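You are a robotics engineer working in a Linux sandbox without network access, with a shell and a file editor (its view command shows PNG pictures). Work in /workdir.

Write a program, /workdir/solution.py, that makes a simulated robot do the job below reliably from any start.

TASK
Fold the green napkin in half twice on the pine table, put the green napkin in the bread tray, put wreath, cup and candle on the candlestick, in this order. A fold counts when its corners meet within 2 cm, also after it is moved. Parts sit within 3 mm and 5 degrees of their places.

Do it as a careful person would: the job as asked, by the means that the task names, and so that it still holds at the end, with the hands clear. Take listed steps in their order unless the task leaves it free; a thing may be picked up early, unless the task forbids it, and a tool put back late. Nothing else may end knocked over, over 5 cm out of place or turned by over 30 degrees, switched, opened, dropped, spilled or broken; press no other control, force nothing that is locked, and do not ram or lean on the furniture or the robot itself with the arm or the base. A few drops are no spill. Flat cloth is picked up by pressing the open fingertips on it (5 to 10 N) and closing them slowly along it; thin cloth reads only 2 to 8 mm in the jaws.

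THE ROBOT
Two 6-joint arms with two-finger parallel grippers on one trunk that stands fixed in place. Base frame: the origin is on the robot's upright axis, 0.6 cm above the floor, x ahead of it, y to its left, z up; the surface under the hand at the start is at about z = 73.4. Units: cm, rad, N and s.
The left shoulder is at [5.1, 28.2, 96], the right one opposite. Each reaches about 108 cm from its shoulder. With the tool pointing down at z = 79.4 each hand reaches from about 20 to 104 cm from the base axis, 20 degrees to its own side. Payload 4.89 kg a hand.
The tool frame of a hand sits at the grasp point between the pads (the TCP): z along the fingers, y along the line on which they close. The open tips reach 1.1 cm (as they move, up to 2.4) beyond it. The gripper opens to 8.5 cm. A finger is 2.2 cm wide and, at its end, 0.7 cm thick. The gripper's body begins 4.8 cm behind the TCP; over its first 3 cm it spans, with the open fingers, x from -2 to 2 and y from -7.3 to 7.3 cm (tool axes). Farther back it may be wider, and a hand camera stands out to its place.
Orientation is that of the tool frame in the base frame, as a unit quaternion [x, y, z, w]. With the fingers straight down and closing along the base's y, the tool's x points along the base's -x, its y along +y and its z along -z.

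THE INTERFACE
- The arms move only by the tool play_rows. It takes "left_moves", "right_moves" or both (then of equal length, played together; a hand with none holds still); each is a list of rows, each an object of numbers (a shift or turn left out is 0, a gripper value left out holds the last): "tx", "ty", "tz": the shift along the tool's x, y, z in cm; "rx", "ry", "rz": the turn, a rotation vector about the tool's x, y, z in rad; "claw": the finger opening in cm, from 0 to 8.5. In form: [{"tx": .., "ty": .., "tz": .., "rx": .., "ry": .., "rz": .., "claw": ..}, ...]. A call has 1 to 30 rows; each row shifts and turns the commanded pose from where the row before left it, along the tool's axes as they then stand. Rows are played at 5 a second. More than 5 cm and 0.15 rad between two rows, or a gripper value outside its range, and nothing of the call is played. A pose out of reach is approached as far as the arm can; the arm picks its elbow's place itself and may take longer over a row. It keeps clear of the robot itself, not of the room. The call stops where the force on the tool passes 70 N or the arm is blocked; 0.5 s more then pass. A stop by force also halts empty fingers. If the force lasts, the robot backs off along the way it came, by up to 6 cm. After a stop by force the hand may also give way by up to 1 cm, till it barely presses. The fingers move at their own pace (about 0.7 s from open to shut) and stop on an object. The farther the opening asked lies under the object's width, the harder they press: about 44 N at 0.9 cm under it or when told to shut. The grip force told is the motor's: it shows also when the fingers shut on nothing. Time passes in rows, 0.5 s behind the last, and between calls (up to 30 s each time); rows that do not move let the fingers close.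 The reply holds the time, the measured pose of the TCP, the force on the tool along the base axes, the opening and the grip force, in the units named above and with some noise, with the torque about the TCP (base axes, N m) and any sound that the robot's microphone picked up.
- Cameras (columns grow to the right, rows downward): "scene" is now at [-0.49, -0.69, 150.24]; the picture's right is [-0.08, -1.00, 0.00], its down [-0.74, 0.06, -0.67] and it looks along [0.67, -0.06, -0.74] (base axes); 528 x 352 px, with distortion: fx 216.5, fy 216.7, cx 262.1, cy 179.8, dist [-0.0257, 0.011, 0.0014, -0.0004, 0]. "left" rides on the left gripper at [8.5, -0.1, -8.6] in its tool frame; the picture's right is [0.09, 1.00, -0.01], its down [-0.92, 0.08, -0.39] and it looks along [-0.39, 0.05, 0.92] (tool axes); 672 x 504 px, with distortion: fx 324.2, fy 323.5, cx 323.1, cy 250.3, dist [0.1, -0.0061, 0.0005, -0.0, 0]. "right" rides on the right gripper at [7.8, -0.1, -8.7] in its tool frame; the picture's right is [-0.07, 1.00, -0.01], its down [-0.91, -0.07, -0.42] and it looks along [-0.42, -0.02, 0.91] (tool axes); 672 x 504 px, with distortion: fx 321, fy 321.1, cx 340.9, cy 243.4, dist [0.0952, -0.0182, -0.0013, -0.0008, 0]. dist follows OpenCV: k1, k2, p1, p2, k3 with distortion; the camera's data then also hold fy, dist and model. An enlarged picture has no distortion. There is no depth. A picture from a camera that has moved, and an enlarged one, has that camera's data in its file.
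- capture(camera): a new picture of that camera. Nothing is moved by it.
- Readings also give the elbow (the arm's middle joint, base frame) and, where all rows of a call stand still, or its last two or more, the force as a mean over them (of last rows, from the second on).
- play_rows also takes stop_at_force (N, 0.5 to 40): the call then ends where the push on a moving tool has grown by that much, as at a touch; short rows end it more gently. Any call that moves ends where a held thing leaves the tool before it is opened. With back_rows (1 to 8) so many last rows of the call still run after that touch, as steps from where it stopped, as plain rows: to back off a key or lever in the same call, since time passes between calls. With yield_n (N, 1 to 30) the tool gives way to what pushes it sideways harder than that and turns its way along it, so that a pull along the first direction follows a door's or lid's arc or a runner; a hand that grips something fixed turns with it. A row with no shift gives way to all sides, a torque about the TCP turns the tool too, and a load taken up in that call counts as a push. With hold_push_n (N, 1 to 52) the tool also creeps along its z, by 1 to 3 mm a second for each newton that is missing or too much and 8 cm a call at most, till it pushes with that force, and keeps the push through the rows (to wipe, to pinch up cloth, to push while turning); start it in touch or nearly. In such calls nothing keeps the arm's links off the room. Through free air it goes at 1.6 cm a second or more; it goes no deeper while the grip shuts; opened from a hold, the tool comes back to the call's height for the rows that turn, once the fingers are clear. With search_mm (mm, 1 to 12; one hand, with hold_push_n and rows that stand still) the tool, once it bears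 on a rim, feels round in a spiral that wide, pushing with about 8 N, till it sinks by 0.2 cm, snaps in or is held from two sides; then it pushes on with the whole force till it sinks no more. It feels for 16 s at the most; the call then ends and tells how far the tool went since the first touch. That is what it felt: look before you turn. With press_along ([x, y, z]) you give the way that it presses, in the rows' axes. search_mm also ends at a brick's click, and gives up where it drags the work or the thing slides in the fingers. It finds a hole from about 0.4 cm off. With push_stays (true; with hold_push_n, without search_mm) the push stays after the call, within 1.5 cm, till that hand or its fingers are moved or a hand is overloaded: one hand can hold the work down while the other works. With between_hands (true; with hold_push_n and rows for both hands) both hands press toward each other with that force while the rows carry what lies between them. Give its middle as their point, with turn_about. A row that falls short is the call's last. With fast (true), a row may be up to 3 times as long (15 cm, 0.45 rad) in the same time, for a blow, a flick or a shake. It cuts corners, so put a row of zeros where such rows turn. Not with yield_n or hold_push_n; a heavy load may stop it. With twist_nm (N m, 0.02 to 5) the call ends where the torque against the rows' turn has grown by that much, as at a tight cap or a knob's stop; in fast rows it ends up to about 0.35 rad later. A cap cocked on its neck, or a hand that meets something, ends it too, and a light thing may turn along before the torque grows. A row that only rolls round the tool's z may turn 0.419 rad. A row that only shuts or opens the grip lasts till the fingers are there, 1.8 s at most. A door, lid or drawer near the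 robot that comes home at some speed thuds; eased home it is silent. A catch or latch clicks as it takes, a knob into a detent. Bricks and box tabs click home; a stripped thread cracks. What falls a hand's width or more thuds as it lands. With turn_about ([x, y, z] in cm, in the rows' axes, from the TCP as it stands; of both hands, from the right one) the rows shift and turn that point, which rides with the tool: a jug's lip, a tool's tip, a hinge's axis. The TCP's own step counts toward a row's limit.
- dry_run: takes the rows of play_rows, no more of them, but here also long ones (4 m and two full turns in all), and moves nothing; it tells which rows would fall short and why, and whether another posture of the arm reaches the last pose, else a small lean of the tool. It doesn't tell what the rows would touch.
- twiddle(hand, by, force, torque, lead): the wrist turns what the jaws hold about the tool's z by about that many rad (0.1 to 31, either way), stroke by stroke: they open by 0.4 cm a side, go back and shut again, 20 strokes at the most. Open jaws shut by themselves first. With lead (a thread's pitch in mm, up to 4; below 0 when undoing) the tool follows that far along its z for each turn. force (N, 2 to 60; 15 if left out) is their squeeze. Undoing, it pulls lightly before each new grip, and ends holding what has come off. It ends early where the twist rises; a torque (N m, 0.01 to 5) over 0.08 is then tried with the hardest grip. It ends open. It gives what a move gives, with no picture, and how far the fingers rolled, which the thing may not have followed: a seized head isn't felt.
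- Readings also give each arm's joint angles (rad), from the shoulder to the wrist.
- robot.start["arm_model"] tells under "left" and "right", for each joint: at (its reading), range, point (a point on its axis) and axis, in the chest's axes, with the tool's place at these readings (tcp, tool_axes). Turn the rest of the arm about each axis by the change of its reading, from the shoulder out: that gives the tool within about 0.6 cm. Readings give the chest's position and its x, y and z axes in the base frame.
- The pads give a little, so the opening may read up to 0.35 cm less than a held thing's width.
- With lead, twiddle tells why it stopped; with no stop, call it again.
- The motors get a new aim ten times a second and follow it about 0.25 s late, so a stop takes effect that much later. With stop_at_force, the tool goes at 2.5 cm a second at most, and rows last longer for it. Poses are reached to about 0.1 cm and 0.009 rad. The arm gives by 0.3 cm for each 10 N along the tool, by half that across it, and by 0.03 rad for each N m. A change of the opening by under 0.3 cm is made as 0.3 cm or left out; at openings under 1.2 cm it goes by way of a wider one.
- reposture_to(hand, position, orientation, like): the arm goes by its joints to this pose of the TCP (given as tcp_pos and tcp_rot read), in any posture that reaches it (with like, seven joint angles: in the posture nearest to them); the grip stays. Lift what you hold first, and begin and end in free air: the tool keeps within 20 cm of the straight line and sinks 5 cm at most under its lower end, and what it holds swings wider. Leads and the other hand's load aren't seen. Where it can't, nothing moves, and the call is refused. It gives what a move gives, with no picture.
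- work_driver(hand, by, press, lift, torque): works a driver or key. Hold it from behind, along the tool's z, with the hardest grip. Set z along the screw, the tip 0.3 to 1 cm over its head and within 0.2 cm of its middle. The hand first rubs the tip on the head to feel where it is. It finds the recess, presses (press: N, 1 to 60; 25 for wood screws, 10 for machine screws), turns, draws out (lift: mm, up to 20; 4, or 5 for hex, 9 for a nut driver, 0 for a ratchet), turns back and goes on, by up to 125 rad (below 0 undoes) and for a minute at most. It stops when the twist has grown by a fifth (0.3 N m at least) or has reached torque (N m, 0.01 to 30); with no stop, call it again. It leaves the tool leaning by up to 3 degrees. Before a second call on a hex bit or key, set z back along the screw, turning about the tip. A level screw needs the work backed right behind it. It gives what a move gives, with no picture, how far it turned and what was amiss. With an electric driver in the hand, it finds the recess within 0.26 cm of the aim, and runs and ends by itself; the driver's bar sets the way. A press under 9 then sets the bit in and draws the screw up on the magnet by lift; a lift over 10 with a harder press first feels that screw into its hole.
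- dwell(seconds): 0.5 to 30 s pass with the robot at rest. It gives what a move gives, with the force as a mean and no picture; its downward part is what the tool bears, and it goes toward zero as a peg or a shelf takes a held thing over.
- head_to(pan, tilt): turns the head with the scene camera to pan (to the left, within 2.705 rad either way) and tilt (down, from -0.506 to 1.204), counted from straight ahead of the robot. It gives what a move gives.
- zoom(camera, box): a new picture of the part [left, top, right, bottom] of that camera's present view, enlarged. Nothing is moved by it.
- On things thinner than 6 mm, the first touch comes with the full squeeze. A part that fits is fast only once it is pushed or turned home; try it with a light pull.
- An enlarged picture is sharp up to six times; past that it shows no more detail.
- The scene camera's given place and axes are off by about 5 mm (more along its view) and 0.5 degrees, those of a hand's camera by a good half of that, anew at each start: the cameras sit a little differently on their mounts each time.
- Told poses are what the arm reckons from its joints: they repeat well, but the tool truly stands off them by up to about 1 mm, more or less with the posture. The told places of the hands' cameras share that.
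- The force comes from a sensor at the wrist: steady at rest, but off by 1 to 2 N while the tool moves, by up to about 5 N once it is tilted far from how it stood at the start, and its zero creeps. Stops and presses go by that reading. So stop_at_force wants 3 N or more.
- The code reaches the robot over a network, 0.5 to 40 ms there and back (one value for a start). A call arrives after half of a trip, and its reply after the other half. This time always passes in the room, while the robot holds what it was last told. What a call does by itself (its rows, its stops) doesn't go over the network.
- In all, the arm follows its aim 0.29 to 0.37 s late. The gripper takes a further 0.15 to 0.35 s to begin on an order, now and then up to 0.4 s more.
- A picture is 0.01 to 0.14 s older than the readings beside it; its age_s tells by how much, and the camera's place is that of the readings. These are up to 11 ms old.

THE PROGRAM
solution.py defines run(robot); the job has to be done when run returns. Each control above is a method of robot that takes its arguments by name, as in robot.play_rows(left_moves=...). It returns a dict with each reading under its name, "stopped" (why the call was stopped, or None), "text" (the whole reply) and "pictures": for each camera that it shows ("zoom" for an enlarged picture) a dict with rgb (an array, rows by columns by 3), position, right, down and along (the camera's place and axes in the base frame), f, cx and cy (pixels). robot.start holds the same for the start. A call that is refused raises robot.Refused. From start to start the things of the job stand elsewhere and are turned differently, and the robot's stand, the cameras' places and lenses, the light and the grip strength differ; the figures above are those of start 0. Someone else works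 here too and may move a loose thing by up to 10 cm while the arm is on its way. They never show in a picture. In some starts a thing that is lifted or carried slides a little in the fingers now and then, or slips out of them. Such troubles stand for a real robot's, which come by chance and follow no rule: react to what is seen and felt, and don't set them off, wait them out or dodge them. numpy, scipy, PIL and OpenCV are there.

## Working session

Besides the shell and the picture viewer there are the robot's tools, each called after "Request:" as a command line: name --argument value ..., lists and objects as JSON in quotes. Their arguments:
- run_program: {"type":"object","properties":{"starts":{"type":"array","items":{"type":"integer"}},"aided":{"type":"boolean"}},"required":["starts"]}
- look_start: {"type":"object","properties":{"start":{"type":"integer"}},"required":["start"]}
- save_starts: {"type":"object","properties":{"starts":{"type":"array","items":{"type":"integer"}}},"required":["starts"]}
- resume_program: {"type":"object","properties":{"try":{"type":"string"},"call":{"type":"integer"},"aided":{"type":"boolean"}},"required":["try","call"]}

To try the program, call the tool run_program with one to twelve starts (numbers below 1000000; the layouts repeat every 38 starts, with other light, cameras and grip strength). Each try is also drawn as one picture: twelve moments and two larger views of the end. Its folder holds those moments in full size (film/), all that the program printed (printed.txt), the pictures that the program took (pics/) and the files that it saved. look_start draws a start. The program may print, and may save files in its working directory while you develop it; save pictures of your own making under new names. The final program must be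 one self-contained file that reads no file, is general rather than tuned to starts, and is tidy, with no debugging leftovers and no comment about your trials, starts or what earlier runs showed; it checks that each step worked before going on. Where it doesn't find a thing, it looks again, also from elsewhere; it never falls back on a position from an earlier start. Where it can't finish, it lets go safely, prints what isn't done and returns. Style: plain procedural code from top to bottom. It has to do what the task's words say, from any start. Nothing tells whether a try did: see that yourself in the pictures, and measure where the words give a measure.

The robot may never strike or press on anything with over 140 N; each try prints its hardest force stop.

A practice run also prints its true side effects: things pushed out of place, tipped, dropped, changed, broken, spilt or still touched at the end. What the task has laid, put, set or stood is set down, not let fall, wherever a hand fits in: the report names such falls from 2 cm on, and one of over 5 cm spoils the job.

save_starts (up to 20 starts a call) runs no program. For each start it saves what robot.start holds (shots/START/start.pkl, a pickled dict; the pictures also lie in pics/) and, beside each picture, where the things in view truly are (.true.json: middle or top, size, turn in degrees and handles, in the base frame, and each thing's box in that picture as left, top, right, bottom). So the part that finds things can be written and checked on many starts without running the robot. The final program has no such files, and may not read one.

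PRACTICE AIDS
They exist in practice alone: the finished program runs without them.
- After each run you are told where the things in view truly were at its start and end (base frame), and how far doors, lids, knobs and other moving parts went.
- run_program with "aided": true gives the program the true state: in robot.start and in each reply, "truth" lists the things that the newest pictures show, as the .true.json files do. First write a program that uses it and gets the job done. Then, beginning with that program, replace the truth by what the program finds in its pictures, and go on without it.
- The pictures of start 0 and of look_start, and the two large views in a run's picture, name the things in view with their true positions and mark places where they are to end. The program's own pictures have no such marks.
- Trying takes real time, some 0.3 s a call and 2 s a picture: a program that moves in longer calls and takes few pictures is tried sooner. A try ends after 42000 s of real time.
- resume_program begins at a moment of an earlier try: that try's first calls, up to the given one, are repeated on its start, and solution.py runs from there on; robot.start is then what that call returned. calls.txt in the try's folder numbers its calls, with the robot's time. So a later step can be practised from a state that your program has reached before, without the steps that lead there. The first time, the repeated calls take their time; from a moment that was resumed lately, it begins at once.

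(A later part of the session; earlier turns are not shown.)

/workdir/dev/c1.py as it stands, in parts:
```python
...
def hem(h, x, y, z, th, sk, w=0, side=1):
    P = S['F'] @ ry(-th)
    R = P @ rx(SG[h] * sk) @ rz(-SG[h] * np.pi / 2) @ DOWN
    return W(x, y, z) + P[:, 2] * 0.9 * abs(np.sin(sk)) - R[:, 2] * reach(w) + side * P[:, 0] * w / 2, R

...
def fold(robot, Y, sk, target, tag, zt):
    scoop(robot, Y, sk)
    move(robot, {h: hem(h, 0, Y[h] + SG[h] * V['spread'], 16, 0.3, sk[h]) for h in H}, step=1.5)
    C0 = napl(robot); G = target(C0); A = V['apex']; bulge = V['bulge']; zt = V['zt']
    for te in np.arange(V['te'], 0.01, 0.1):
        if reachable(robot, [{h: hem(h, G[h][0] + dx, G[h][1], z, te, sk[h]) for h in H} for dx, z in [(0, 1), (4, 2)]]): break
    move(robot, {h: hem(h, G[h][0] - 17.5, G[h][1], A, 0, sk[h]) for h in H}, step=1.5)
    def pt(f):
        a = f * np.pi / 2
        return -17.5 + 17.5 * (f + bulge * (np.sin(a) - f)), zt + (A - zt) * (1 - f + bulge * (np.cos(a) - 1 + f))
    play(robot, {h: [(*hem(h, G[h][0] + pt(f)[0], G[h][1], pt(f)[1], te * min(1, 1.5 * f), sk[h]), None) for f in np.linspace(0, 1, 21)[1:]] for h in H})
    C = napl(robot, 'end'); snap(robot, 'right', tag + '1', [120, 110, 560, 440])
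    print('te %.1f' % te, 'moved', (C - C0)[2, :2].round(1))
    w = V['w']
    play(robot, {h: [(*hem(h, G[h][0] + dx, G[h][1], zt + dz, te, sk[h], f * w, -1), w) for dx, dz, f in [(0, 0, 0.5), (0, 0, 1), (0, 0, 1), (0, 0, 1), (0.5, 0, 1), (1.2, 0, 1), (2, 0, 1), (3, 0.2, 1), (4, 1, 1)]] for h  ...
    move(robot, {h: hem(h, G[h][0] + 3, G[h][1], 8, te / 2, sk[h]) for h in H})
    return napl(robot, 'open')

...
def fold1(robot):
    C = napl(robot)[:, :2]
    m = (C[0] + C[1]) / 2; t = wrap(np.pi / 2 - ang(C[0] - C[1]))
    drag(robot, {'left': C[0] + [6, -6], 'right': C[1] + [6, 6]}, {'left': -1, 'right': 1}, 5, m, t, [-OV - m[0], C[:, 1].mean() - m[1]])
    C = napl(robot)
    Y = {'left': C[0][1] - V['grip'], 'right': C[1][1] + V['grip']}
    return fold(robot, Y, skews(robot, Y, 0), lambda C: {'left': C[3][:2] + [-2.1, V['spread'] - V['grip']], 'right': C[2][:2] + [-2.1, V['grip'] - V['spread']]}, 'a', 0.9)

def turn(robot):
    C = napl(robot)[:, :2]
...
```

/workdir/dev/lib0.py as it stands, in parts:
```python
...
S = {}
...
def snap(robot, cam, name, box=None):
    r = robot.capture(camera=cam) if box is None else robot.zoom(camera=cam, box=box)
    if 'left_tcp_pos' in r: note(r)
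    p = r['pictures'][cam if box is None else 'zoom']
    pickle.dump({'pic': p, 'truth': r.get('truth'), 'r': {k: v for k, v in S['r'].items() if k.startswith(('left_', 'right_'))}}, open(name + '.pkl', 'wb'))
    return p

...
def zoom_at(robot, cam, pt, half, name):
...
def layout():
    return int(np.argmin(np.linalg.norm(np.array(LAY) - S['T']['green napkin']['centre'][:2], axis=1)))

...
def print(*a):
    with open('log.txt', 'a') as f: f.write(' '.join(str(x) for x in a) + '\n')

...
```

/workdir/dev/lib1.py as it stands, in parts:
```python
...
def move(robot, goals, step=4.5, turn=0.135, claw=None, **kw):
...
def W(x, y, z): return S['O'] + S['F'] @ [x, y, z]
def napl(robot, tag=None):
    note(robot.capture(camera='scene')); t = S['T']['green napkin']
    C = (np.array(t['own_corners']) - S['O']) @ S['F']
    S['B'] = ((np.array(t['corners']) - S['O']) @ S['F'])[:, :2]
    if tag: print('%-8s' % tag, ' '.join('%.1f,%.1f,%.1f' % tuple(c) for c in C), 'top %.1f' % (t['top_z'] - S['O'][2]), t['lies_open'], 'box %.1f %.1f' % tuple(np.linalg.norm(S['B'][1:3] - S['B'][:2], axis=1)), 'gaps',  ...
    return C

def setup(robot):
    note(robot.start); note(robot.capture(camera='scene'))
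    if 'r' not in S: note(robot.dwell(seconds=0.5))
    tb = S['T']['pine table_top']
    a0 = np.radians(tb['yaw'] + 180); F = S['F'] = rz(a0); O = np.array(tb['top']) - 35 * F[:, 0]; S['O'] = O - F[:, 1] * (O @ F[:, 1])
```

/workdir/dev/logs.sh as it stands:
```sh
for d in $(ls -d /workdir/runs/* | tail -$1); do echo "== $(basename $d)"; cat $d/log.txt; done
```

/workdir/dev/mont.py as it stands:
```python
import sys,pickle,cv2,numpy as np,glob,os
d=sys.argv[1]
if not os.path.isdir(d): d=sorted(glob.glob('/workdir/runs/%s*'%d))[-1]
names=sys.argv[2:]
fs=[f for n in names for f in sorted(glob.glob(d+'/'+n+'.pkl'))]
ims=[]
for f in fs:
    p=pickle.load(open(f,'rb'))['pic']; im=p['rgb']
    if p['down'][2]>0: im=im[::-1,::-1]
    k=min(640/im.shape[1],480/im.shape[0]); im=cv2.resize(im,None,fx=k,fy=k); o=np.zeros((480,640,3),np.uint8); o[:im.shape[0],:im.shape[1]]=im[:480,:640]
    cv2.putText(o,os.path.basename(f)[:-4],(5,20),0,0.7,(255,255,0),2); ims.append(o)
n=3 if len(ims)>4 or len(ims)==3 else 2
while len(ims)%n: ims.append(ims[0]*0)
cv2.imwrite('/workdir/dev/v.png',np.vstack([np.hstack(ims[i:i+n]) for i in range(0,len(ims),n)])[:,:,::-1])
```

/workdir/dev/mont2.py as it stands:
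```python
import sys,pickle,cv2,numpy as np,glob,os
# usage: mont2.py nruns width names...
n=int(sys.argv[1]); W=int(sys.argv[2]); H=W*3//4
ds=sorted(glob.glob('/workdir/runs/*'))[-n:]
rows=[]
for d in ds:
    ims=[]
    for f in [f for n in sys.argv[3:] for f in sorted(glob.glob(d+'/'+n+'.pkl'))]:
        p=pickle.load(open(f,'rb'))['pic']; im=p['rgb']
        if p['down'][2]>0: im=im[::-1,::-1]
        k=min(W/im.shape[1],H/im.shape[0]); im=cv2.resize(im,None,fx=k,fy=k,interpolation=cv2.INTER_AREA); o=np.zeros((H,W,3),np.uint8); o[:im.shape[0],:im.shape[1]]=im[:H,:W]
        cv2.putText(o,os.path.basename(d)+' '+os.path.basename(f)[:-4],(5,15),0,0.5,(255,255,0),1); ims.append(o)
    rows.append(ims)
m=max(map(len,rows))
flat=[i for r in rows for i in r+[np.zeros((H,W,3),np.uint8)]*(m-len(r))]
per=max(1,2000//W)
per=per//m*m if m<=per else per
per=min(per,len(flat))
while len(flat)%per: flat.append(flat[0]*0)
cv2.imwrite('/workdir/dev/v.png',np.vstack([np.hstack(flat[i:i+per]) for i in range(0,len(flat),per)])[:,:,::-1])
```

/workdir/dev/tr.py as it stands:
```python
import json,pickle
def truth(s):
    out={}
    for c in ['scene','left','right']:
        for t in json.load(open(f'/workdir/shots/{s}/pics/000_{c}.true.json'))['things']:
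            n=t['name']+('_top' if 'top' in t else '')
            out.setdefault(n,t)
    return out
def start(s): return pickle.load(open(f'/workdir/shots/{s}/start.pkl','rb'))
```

```bash
cd /workdir/dev; sh logs.sh 8 | cut -c1-110; python3 mont2.py 8 480 'a*' 'b*'
```

```text
== 017_start10
{}
sk {'left': 0.0, 'right': 0.0}
closed   -1.0,19.6,2.1 -1.0,-19.1,2.0 38.1,-19.8,0.0 38.1,20.2,0.0 top 2.1 1.0 box 39.1 40.0 gaps 0.15 0.15
end      27.7,19.9,2.6 27.8,-19.5,2.7 28.7,-19.8,0.0 28.6,20.2,0.0 top 2.7 0.49 box 18.3 40.0 gaps 0.15 0.15
te -0.7 moved [0. 0.]
open     29.7,19.9,0.0 29.7,-19.3,0.0 28.7,-19.8,0.0 28.6,20.2,0.0 top 1.6 0.53 box 19.3 39.2 gaps 1.44 1.44
ERR [[1.1, -0.3], [1.0, 0.5]]
== 017_start14
{'spread': 0}
sk {'left': 0.1, 'right': 0.0}
closed   -1.4,24.7,2.7 1.9,-14.1,2.3 38.5,-12.2,0.0 34.4,27.6,0.0 top 2.7 0.93 box 36.6 40.0 gaps 0.17 0.0
end      19.7,32.5,3.5 -3.3,5.5,-3.7 26.3,-5.7,0.2 23.2,32.9,0.0 top 3.5 0.56 box 21.7 38.8 gaps 0.17 0.0
te -0.4 moved [-9.7 -1.7]
open     17.7,35.2,1.8 -3.3,5.5,-3.8 26.3,-5.6,0.2 23.2,32.9,0.0 top 3.3 0.57 box 21.6 38.7 gaps 1.45 1.47
ERR [[-5.4, 2.3], [-29.6, 11.2]]
== 017_start17
{'grip': 3.0}
sk {'left': 0.0, 'right': 0.0}
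closed   -1.0,22.6,1.3 -1.1,-16.3,2.0 38.0,-17.2,0.0 38.1,22.8,0.0 top 2.0 1.0 box 39.1 40.0 gaps 0.15 0.15
end      27.9,22.8,2.0 27.7,-17.0,2.6 28.7,-17.3,0.0 28.9,22.7,0.0 top 2.6 0.49 box 18.3 39.9 gaps 0.15 0.15
te -0.7 moved [0.1 0. ]
open     29.2,22.4,0.1 29.8,-17.0,0.0 28.6,-17.4,0.0 29.0,22.6,0.0 top 2.4 0.5 box 19.5 39.4 gaps 1.44 1.44
ERR [[0.2, -0.2], [1.2, 0.4]]
== 017_start19
{}
sk {'left': 0.0, 'right': 0.0}
closed   -1.1,9.3,2.1 -1.3,-29.5,2.6 37.4,-30.9,0.1 38.1,9.1,0.1 top 2.6 1.0 box 38.7 40.0 gaps 0.16 0.16
end      26.5,10.1,2.8 27.1,-29.5,3.2 27.8,-29.9,0.1 27.9,10.0,0.1 top 3.2 0.5 box 18.3 39.9 gaps 0.16 0.16
te -0.5 moved [-0.3  0.1]
open     29.2,10.3,0.1 29.9,-28.6,0.1 27.9,-29.8,0.1 27.8,10.2,0.1 top 1.3 0.54 box 20.3 38.9 gaps 1.44 1.48
ERR [[1.4, 0.1], [2.0, 1.2]]
== 017_start25
{'spread': 0.6, 'w': 3, 'zt': 2.2}
sk {'left': 0.1, 'right': 0.1}
closed   -1.0,19.3,2.1 -0.8,-18.9,1.8 38.1,-20.0,0.0 38.0,20.0,0.0 top 2.1 1.0 box 38.9 40.0 gaps 0.16 0.16
end      26.8,19.9,3.8 26.6,-19.7,3.6 27.7,-20.1,0.0 27.6,19.9,0.0 top 3.8 0.48 box 18.3 40.0 gaps 0.16 0.16
te -0.7 moved [0.1 0. ]
open     29.4,20.2,0.0 30.0,-18.6,0.0 27.8,-19.9,0.0 27.5,20.1,0.0 top 1.1 0.52 box 20.3 38.8 gaps 3.04 3.04
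ERR [[1.9, 0.1], [2.2, 1.3]]
== 017_start4
{'apex': 17, 'bulge': 0.7}
sk {'left': 0.0, 'right': 0.1}
closed   -0.4,17.3,1.4 -0.7,-21.4,1.7 38.0,-22.4,0.0 38.1,17.6,0.0 top 1.7 1.0 box 38.8 40.0 gaps 0.15 0.15
end      27.2,17.4,2.1 27.4,-22.0,2.3 29.2,-22.5,0.0 29.4,17.5,0.0 top 2.3 0.53 box 19.9 40.0 gaps 0.15 0.15
te -0.7 moved [ 0.6 -0.1]
open     27.8,17.3,0.7 28.6,-21.4,0.1 29.3,-22.4,0.0 29.3,17.6,0.0 top 1.1 0.53 box 19.8 40.0 gaps 1.45 1.45
ERR [[-1.5, -0.3], [-0.8, 1.0]]
== 017_start6
{'apex': 14, 'te': -0.9, 'zt': 1.8}
sk {'left': 0.0, 'right': 0.4}
closed   -1.0,8.1,2.1 -1.0,-30.8,2.1 38.2,-30.9,0.0 37.5,9.2,0.0 top 2.1 1.0 box 39.2 40.1 gaps 0.16 0.16
end      27.7,8.6,3.1 27.4,-31.0,2.9 28.1,-31.4,0.0 28.2,8.6,0.0 top 3.1 0.46 box 18.3 40.0 gaps 0.16 0.16
te -0.9 moved [0. 0.]
open     29.7,8.7,0.0 30.1,-30.4,0.6 28.1,-31.3,0.0 28.2,8.7,0.0 top 1.4 0.49 box 20.2 39.1 gaps 1.44 1.44
ERR [[1.5, -0.0], [2.0, 0.9]]
== 017_start8
{'zt': 2.2}
sk {'left': 0.1, 'right': 0.2}
closed   -1.1,17.7,2.2 -0.9,-20.8,2.1 38.2,-21.6,0.0 38.1,18.4,0.0 top 2.2 1.0 box 39.2 40.0 gaps 0.12 0.17
end      27.5,18.0,3.8 27.4,-21.2,3.6 28.3,-21.6,0.0 28.3,18.4,0.0 top 3.8 0.48 box 18.3 39.9 gaps 0.12 0.17
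te -0.7 moved [0. 0.]
open     30.4,18.3,0.1 30.6,-20.7,0.0 28.4,-21.6,0.0 28.3,18.5,0.0 top 1.2 0.52 box 20.5 39.0 gaps 1.51 1.56
ERR [[2.1, -0.1], [2.2, 0.9]]
```

View /workdir/dev/v.png

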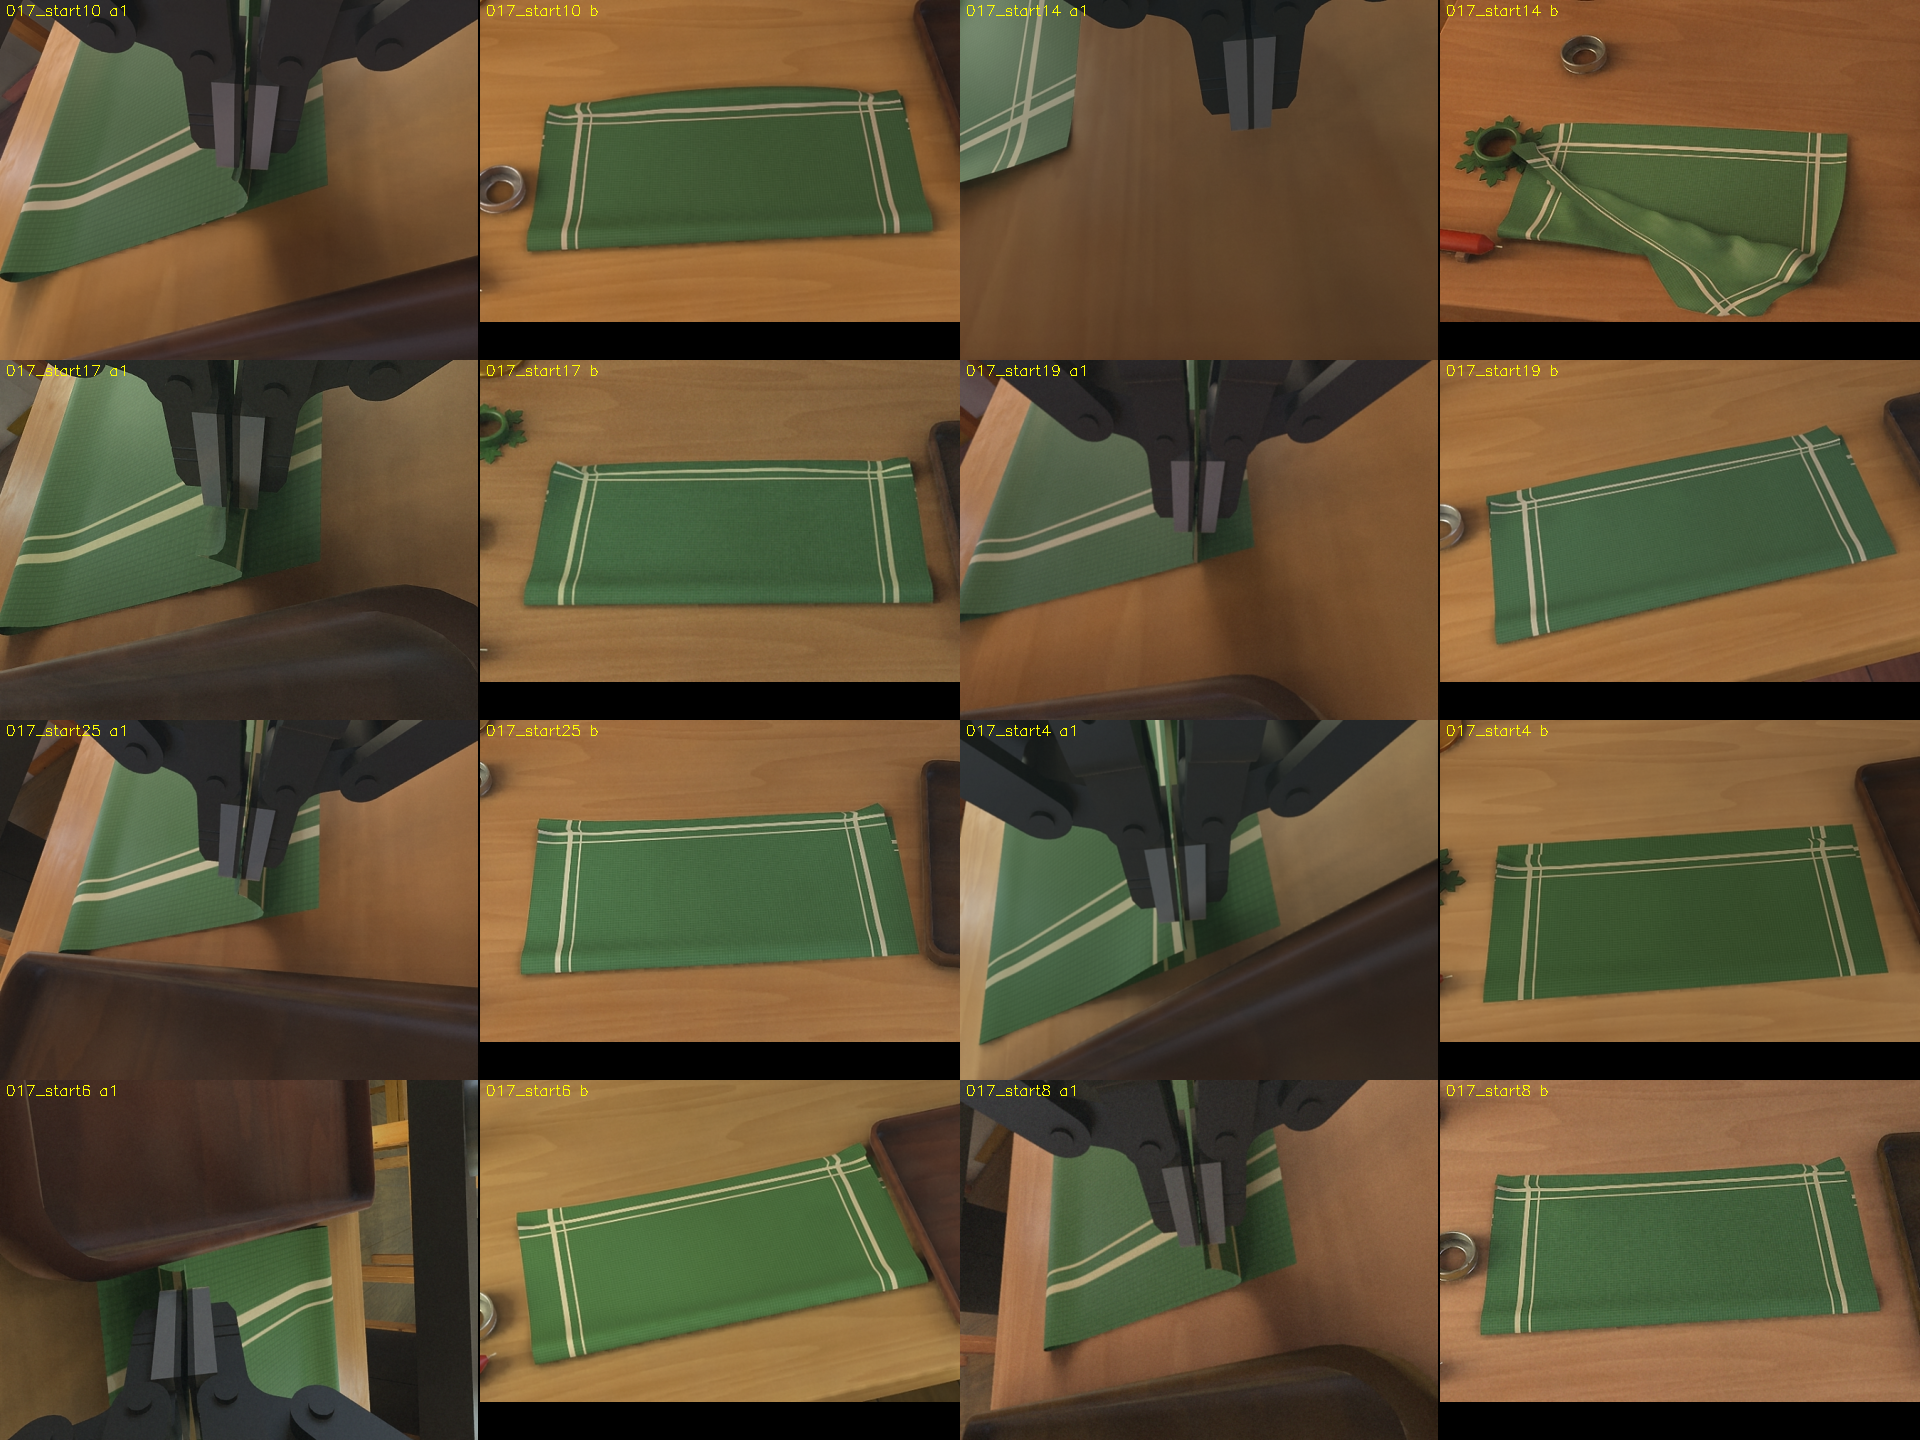

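```bash
cd /workdir/dev; python3 - <<'EOF'
s=open('c1.py').read()
s=s.replace("""    C = napl(robot, 'end'); snap(robot, 'right', tag + '1', [120, 110, 560, 440])
""","""    C = napl(robot)
    print('err', (C[:2, 0] - C[[3, 2], 0]).round(1), 'box', np.ptp(S['B'][:, 0]).round(1), 'moved', (C - C0)[2, 0].round(1))
    for d in V['pull']:
        for h in H: G[h][0] += d
        move(robot, {h: hem(h, G[h][0], G[h][1], zt, te, sk[h]) for h in H}, step=V['speed'])
        C = napl(robot)
        print('err', (C[:2, 0] - C[[3, 2], 0]).round(1), 'box', np.ptp(S['B'][:, 0]).round(1), 'moved', (C - C0)[2, 0].round(1))
""").replace("""    print('te %.1f' % te, 'moved', (C - C0)[2, :2].round(1))
""","").replace("    C0 = napl(robot); G","    zoom_at(robot, 'scene', W(0, Y['right'] + 10, 13), 10, tag + '0')\n    C0 = napl(robot); G")
open('c1.py','w').write(s)
EOF
cat > e14.py <<'EOF'

V = dict(apex=12, bulge=1.0, grip=2.0, spread=0.3, te=-0.7, zt=1.1, w=1.5, pull=[], speed=1)
def run(robot):
    setup(robot)
    v = {10: dict(pull=[3, 3]), 4: dict(pull=[4.5, 4.5], speed=4.6), 8: dict(apex=10, pull=[3], spread=0), 17: dict(apex=17, bulge=0.5, pull=[3], spread=0)}[layout()]
    V.update(v); print(v)
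    C = fold1(robot); print('ERR', (C[:2] - C[[3, 2]])[:, :2].round(1).tolist())
    move(robot, {h: hem(h, C[2][0] - 10, C[:, 1].mean() + SG[h] * 22, 8.5, 0, -1.0) for h in H})
    for h in H: zoom_at(robot, h, W(C[2][0] - 10, C[:, 1].mean() + SG[h] * 20, 0), 8.5, 'b' + h)
EOF
cat lib0.py lib1.py c1.py e14.py > ../solution.py
```

```text
(no output)
```

Request:
run_program --starts '[10,4,8,17]' --aided true

```text
start 10: the program ran to its end; ended at 36 s after 35 calls; force stops 0; side effects: none; picture: runs/018_start10/film.png
truly, at the start (base frame, cm): green napkin middle [63.7, 0.3, 74.1], its own corners [[43.5, 20.0, 74.1], [43.9, -19.9, 74.1], [83.9, -19.5, 74.1], [83.5, 20.5, 74.1]], 100% lying open; pine table top [71.1, -51.1, 74.1], turned -180.0 degrees; bread tray top [65.4, -37.8, 74.7], turned -85.0 degrees; brass candlestick middle [85.3, 33.8, 78.7], turned -99.0 degrees; leaf wreath middle [57.7, 35.7, 74.8], turned -79.0 degrees; drip cup middle [53.8, 23.9, 74.8], turned -99.0 degrees; red candle middle [45.7, 30.3, 75.3], turned 59.0 degrees; candle rest middle [45.9, 31.2, 74.6], turned -73.0 degrees; bread tray middle [65.4, -37.8, 75.3], turned -85.0 degrees
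truly, at the end (base frame, cm): green napkin middle [61.4, 0.3, 74.1], its own corners [[70.5, 19.9, 75.2], [70.4, -19.3, 74.1], [71.0, -19.7, 74.1], [71.0, 20.3, 74.1]], 53% lying open; pine table top [71.1, -51.1, 74.1], turned -180.0 degrees; bread tray top [65.4, -37.8, 74.7], turned -85.0 degrees; brass candlestick middle [85.3, 33.8, 78.7], turned -99.0 degrees; leaf wreath middle [57.7, 35.7, 74.8], turned -79.0 degrees; drip cup middle [53.8, 23.9, 74.8], turned -99.0 degrees; red candle middle [45.7, 30.3, 75.3], turned 59.0 degrees; bread tray middle [65.4, -37.8, 75.3], turned -85.0 degrees; candle rest middle [45.9, 31.2, 74.6], turned -73.0 degrees; yellow lead middle [59.2, -64.8, 74.3]

start 4: the program ran to its end; ended at 36 s after 36 calls; force stops 0; side effects: none; picture: runs/018_start4/film.png
truly, at the start (base frame, cm): green napkin middle [62.1, -0.1, 73.4], its own corners [[42.8, 20.6, 73.4], [41.4, -19.4, 73.4], [81.4, -20.8, 73.4], [82.8, 19.2, 73.4]], 100% lying open; pine table top [72.6, -49.8, 73.4], turned -178.0 degrees; bread tray top [61.0, -36.7, 74.0], turned -81.0 degrees; brass candlestick middle [83.7, 31.3, 78.3], turned 24.0 degrees; leaf wreath middle [59.7, 28.1, 74.2], turned 120.0 degrees; drip cup middle [70.2, 39.7, 74.2], turned -25.0 degrees; red candle middle [45.4, 30.3, 74.8], turned 101.0 degrees; candle rest middle [45.3, 30.7, 73.9], turned -79.0 degrees; bread tray middle [61.0, -36.7, 74.7], turned -81.0 degrees
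truly, at the end (base frame, cm): green napkin middle [64.6, -0.3, 73.5], its own corners [[72.7, 19.6, 73.6], [74.2, -19.1, 73.5], [75.1, -20.0, 73.4], [73.6, 20.0, 73.4]], 54% lying open; pine table top [72.6, -49.8, 73.4], turned -178.0 degrees; bread tray top [61.0, -36.7, 74.0], turned -81.0 degrees; brass candlestick middle [83.7, 31.3, 78.3], turned 24.0 degrees; leaf wreath middle [59.7, 28.1, 74.2], turned 120.0 degrees; drip cup middle [70.2, 39.7, 74.2], turned -25.0 degrees; red candle middle [45.4, 30.3, 74.8], turned 101.0 degrees; bread tray middle [61.0, -36.7, 74.7], turned -81.0 degrees; candle rest middle [45.3, 30.7, 73.9], turned -79.0 degrees; yellow lead middle [61.5, -66.8, 73.9]; green lead middle [53.0, -65.8, 73.6]; small table lamp middle [81.8, -64.4, 88.7], turned -88.0 degrees

start 8: the program ran to its end; ended at 36 s after 36 calls; force stops 0; side effects: none; picture: runs/018_start8/film.png
truly, at the start (base frame, cm): green napkin middle [60.2, -3.7, 73.1], its own corners [[40.8, 16.9, 73.1], [39.6, -23.1, 73.1], [79.6, -24.3, 73.1], [80.8, 15.7, 73.1]], 100% lying open; pine table top [63.8, -54.5, 73.1], turned 178.0 degrees; bread tray top [46.1, -41.5, 73.6], turned -92.0 degrees; brass candlestick middle [71.4, 28.1, 77.9], turned 180.0 degrees; leaf wreath middle [52.5, 34.1, 73.8], turned 159.0 degrees; drip cup middle [50.6, 20.5, 73.8], turned -99.0 degrees; red candle middle [36.8, 28.1, 74.5], turned 99.0 degrees; door lever middle [104.5, 56.0, 101.1], turned to -0.0 degrees (shut 0.0, open 40.0); candle rest middle [36.7, 28.5, 73.6], turned -81.0 degrees
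truly, at the end (base frame, cm): green napkin middle [54.9, -3.8, 73.1], its own corners [[63.3, 15.5, 73.1], [62.1, -23.4, 73.4], [65.6, -24.1, 73.1], [66.7, 15.9, 73.1]], 57% lying open; pine table top [63.8, -54.5, 73.1], turned 178.0 degrees; bread tray top [46.1, -41.5, 73.6], turned -92.0 degrees; brass candlestick middle [71.4, 28.1, 77.9], turned 180.0 degrees; leaf wreath middle [52.5, 34.1, 73.8], turned 159.0 degrees; drip cup middle [50.6, 20.5, 73.8], turned -99.0 degrees; red candle middle [36.8, 28.1, 74.5], turned 99.0 degrees; bread tray middle [46.1, -41.5, 74.2], turned -92.0 degrees; candle rest middle [36.7, 28.5, 73.6], turned -81.0 degrees; yellow lead middle [52.5, -71.2, 73.3]
truly, parts that move: door lever turns from 0 (shut) to 40 (open) degrees: -0 at the start, -0 to -0 on the way, -0 at the end

start 17: the program ran to its end; ended at 36 s after 33 calls; force stops 0; side effects: none; picture: runs/018_start17/film.png
truly, at the start (base frame, cm): green napkin middle [62.5, -3.6, 73.3], its own corners [[45.0, 18.6, 73.3], [40.3, -21.1, 73.3], [80.0, -25.8, 73.3], [84.7, 13.9, 73.3]], 100% lying open; pine table top [69.0, -55.2, 73.3], turned 174.0 degrees; bread tray top [54.7, -40.1, 73.9], turned -94.0 degrees; brass candlestick middle [90.5, 23.3, 77.9], turned -46.0 degrees; leaf wreath middle [76.5, 22.8, 74.0], turned 99.0 degrees; drip cup middle [61.7, 25.3, 74.0], turned -22.0 degrees; red candle middle [48.1, 27.9, 74.6], turned 170.0 degrees; candle rest middle [48.2, 28.3, 73.8], turned -100.0 degrees; bread tray middle [54.7, -40.1, 74.5], turned -94.0 degrees
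truly, at the end (base frame, cm): green napkin middle [62.2, -3.9, 73.3], its own corners [[73.3, 14.7, 73.3], [69.0, -24.1, 73.3], [69.8, -24.7, 73.3], [73.8, 15.1, 73.3]], 52% lying open; pine table top [69.0, -55.2, 73.3], turned 174.0 degrees; bread tray top [54.7, -40.1, 73.9], turned -94.0 degrees; brass candlestick middle [90.5, 23.3, 77.9], turned -46.0 degrees; leaf wreath middle [76.5, 22.8, 74.0], turned 99.0 degrees; drip cup middle [61.7, 25.3, 74.0], turned -22.0 degrees; red candle middle [48.1, 27.9, 74.6], turned 170.0 degrees; bread tray middle [54.7, -40.1, 74.5], turned -94.0 degrees; candle rest middle [48.2, 28.3, 73.8], turned -100.0 degrees; green lead middle [47.8, -68.6, 73.6]
```

```bash
cd /workdir/dev; sh logs.sh 4 | cut -c1-110; python3 mont2.py 4 660 'a*' 'b*'; python3 -c "
import cv2,numpy as np
v=cv2.imread('v.png'); cv2.imwrite('v.png',np.vstack([v[i*495+50:i*495+350] for i in range(4)]))"
```

```text
== 018_start10
{'pull': [3, 3]}
sk {'left': 0.0, 'right': 0.0}
closed   -0.9,19.7,2.0 -0.9,-18.9,2.0 38.1,-19.7,0.0 38.1,20.3,0.0 top 2.0 1.0 box 39.0 40.0 gaps 0.15 0.15
err [-1.4 -1.5] box 20.0 moved 0.6
err [-1.1 -1.4] box 20.1 moved 3.5
err [-1.1 -1.3] box 19.9 moved 6.3
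open     34.4,19.9,1.1 34.3,-19.3,0.0 34.9,-19.7,0.0 34.9,20.3,0.0 top 1.1 0.53 box 19.9 40.0 gaps 1.44 1.44
ERR [[-0.5, -0.4], [-0.6, 0.4]]
== 018_start17
{'apex': 17, 'bulge': 0.5, 'pull': [3], 'spread': 0}
sk {'left': 0.0, 'right': 0.0}
closed   -0.7,22.4,1.6 -0.7,-16.3,1.7 38.0,-17.1,0.0 38.1,22.8,0.0 top 1.7 1.0 box 38.7 39.9 gaps 0.15 0.15
err [-1.2 -1.4] box 20.0 moved 0.2
err [-1.  -1.3] box 20.1 moved 3.2
SHORT ['left hand out of reach, approached as far as the arm can: row 8 (row 8: joint 3 at its end (1 is at th
open     32.0,22.3,0.0 31.7,-16.8,0.0 32.6,-17.3,0.0 32.4,22.7,0.0 top 0.9 0.52 box 20.0 40.0 gaps 1.44 1.44
ERR [[-0.5, -0.5], [-0.9, 0.5]]
== 018_start4
{'pull': [4.5, 4.5], 'speed': 4.6}
sk {'left': 0.0, 'right': 0.1}
closed   -0.9,17.0,2.0 -0.8,-21.4,1.9 38.0,-22.4,0.0 38.1,17.6,0.0 top 2.0 1.0 box 38.9 40.0 gaps 0.15 0.15
err [-2.  -2.1] box 19.9 moved 1.1
err [-1.7 -1.7] box 19.9 moved 5.3
err [-1.6 -1.8] box 20.0 moved 9.8
SHORT ['right hand out of reach, approached as far as the arm can: row 9 (row 9: joint 3 at its end (1 is at t
open     37.5,17.1,0.2 37.7,-21.7,0.1 38.5,-22.6,0.0 38.4,17.4,0.0 top 1.1 0.54 box 19.8 40.0 gaps 1.45 1.56
ERR [[-0.9, -0.4], [-0.9, 0.9]]
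== 018_start8
{'apex': 10, 'pull': [3], 'spread': 0}
sk {'left': 0.1, 'right': 0.2}
closed   -1.0,17.7,2.0 -0.9,-20.9,2.0 38.1,-21.6,0.0 38.1,18.4,0.0 top 2.0 1.0 box 39.1 40.0 gaps 0.12 0.17
err [-4.2 -4.3] box 21.7 moved 3.5
err [-4.  -4.1] box 21.8 moved 6.4
open     32.1,17.7,0.0 32.2,-21.2,0.3 35.7,-21.8,0.0 35.4,18.2,0.0 top 0.9 0.57 box 21.6 40.0 gaps 1.51 1.56
ERR [[-3.4, -0.5], [-3.5, 0.6]]
```

View /workdir/dev/v.png

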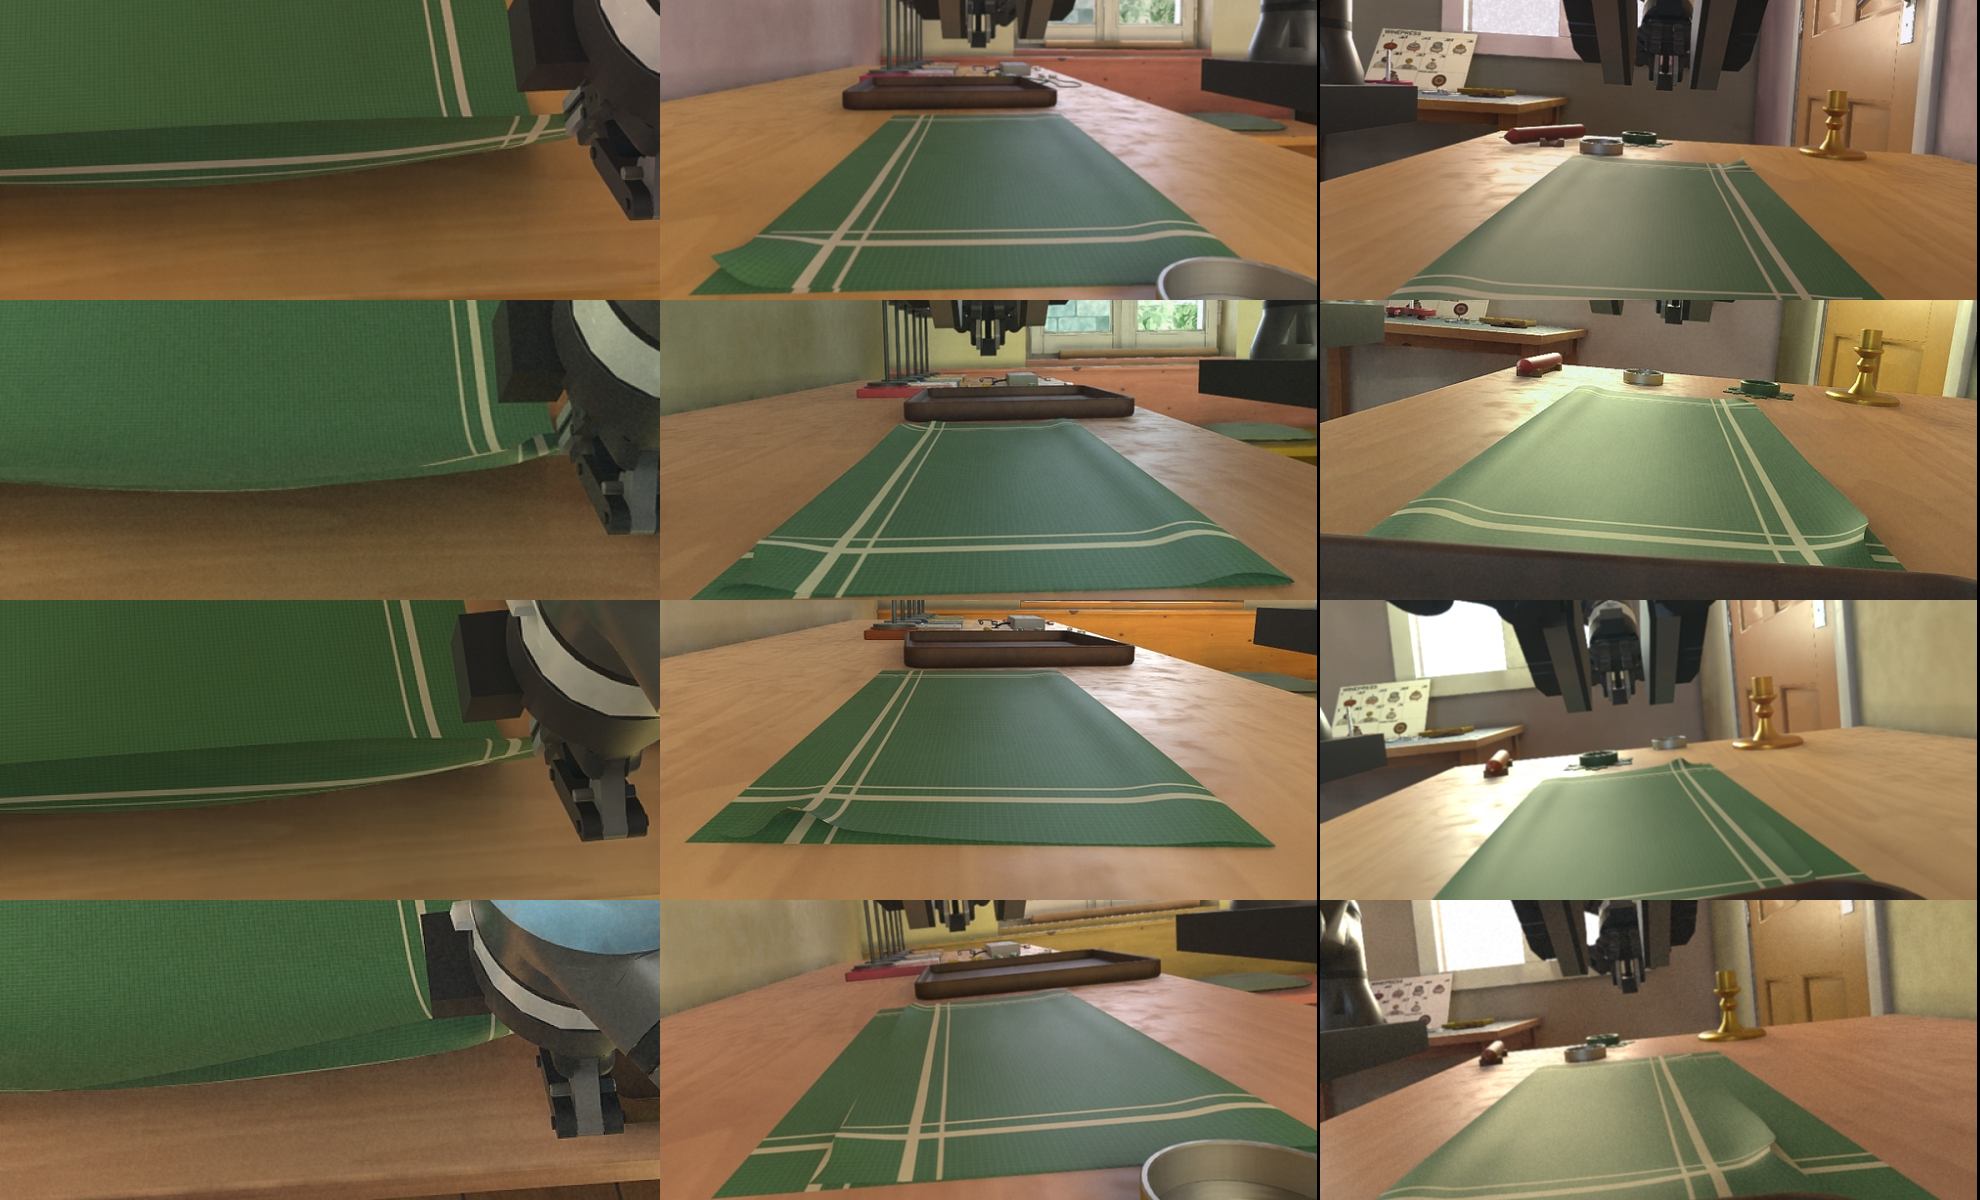

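```bash
cd /workdir/runs/017_start14; ls film pics | head -40 | tr '\n' ' '; head -16 calls.txt | cut -c1-120; python3 - <<'EOF'
import cv2,glob,numpy as np
fs=sorted(glob.glob('pics/*scene*.png'))[:4]
print(fs)
ims=[cv2.resize(cv2.imread(f)[120:260,150:380],None,fx=3,fy=3,interpolation=cv2.INTER_CUBIC) for f in fs]
cv2.imwrite('/workdir/dev/v.png',np.vstack([np.hstack(ims[:2]),np.hstack(ims[2:])]))
EOF
```

```text
film: 00_0s.png 01_0s.png 02_0s.png 03_6s.png 04_7s.png 05_13s.png 06_20s.png 07_28s.png 08_28s.png 09_33s.png 10_34s.png 11_35s.png  pics: 000_left.json 000_left.png 000_right.json 000_right.png 000_scene.json 000_scene.png 001_scene.json 001_scene.png 002_scene.json 002_scene.png 008_scene.json 008_scene.png 018_scene.json 018_scene.png 020_scene.json 020_scene.png 028_scene.json 028_scene.png 029_zoom.json 029_zoom.png 032_scene.json 032_scene.png 034_scene.json 034_scene.png 035_zoom.json 1 0.1 s capture
2 0.1 s capture
3 2.4 s play_rows
4 4.1 s play_rows
5 6.2 s play_rows
6 7.2 s play_rows
7 7.3 s capture
8 7.3 s dry_run
9 7.4 s dry_run
10 7.4 s dry_run
11 9.5 s play_rows
12 11.0 s play_rows
13 12.5 s play_rows
14 14.2 s play_rows
15 16.9 s play_rows
16 16.9 s capture
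['pics/000_scene.png', 'pics/001_scene.png', 'pics/002_scene.png', 'pics/008_scene.png']
```

View /workdir/dev/v.png

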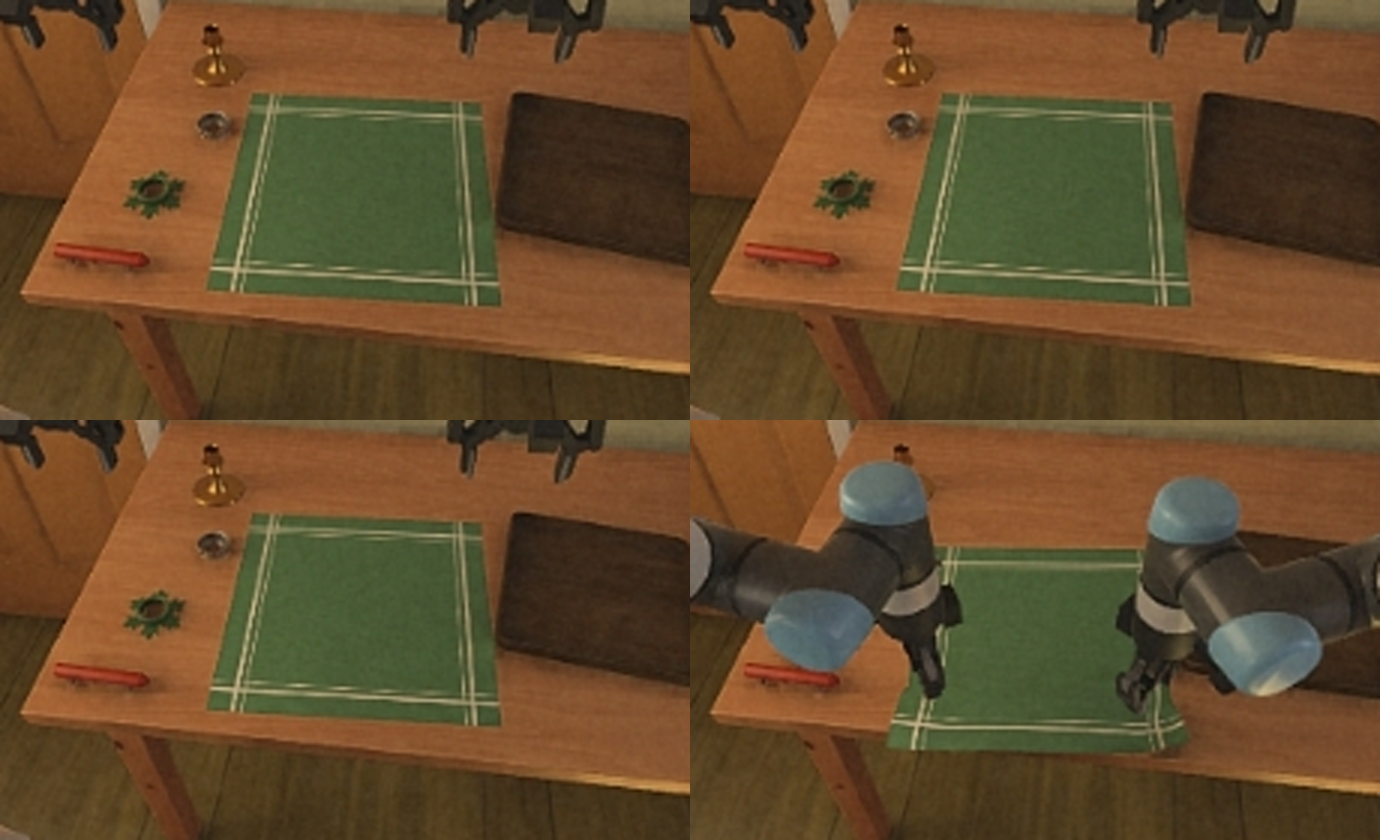

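```bash
cd /workdir/dev; python3 mont.py 003 'stick_side_z' 'stick_z' 'wreath_z' 'cup_z' 'cup_side_z' 'candle_z'; python3 - <<'EOF'
from tr import *
import numpy as np
for s in range(38):
    T=truth(s)
    f=lambda n:'%.0f,%.0f'%tuple(T[n]['centre'][:2]) if n in T else '-'
    print(s,'s',f('brass candlestick'),T.get('brass candlestick',{}).get('size',[0])[0],'w',f('leaf wreath'),'c',f('drip cup'),'k',f('red candle'),'%.0f'%T['red candle']['yaw'],end=' | ')
EOF
```

```text
0 s 91,24 9.8 w 71,32 c 74,22 k 58,27 93 | 1 s 86,25 9.4 w 55,28 c 60,18 k 43,26 -42 | 2 s 79,25 9.6 w 51,30 c 65,22 k 41,24 95 | 3 s 84,23 9.8 w 59,29 c 72,24 k 49,33 88 | 4 s 84,31 9.8 w 60,28 c 70,40 k 45,30 101 | 5 s 73,36 9.6 w 48,41 c 63,30 k 39,37 -172 | 6 s 73,28 10.0 w 54,28 c 52,18 k 44,23 23 | 7 s 88,33 9.6 w 70,37 c 66,28 k 55,32 -169 | 8 s 71,28 9.6 w 52,34 c 51,20 k 37,28 99 | 9 s 76,37 9.8 w 58,43 c 57,32 k 44,38 -163 | 10 s 85,34 9.3 w 58,36 c 54,24 k 46,30 59 | 11 s 70,28 9.7 w 47,28 c 61,25 k 35,28 -164 | 12 s 89,40 9.4 w 61,35 c 75,42 k 51,36 -171 | 13 s 88,36 9.3 w 64,41 c 66,33 k 50,36 89 | 14 s 89,33 9.3 w 60,36 c 74,30 k 47,40 87 | 15 s 78,38 9.7 w 61,37 c 63,27 k 48,33 -11 | 16 s 87,25 9.9 w 58,26 c 75,29 k 48,22 -97 | 17 s 90,23 9.3 w 76,23 c 62,25 k 48,28 170 | 18 s 79,26 9.6 w 56,38 c 59,26 k 47,32 170 | 19 s 93,26 9.6 w 73,26 c 74,16 k 54,23 71 | 20 s 84,39 9.9 w 48,46 c 65,33 k 39,42 92 | 21 s 73,35 9.8 w 52,44 c 51,35 k 37,35 164 | 22 s 90,27 9.6 w 78,27 c 63,21 k 56,28 -28 | 23 s 97,19 9.8 w 78,28 c 81,17 k 65,23 -160 | 24 s 81,40 9.4 w 42,30 c 59,33 k 34,35 88 | 25 s 79,32 9.4 w 54,34 c 68,29 k 39,33 87 | 26 s 82,48 9.5 w 63,52 c 71,43 k 48,46 101 | 27 s 78,25 9.8 w 56,29 c 61,19 k 44,26 -115 | 28 s 74,32 9.4 w 63,38 c 60,28 k 47,37 96 | 29 s 82,22 9.9 w 61,30 c 68,19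 k 51,27 -98 | 30 s 78,34 9.7 w 46,36 c 61,37 k 32,35 91 | 31 s 88,3 9.4 w 65,27 c 72,15 k 46,20 -176 | 32 s 78,28 9.4 w 58,30 c 60,20 k 40,30 159 | 33 s 80,21 9.7 w 54,26 c 55,16 k 40,23 86 | 34 s 88,31 9.5 w 63,31 c 74,31 k 50,31 46 | 35 s 93,25 9.4 w 67,30 c 77,21 k 56,28 77 | 36 s 82,40 9.8 w 68,39 c 68,30 k 55,37 -83 | 37 s 88,16 9.7 w 52,23 c 72,18 k 38,23 -111 | 
```

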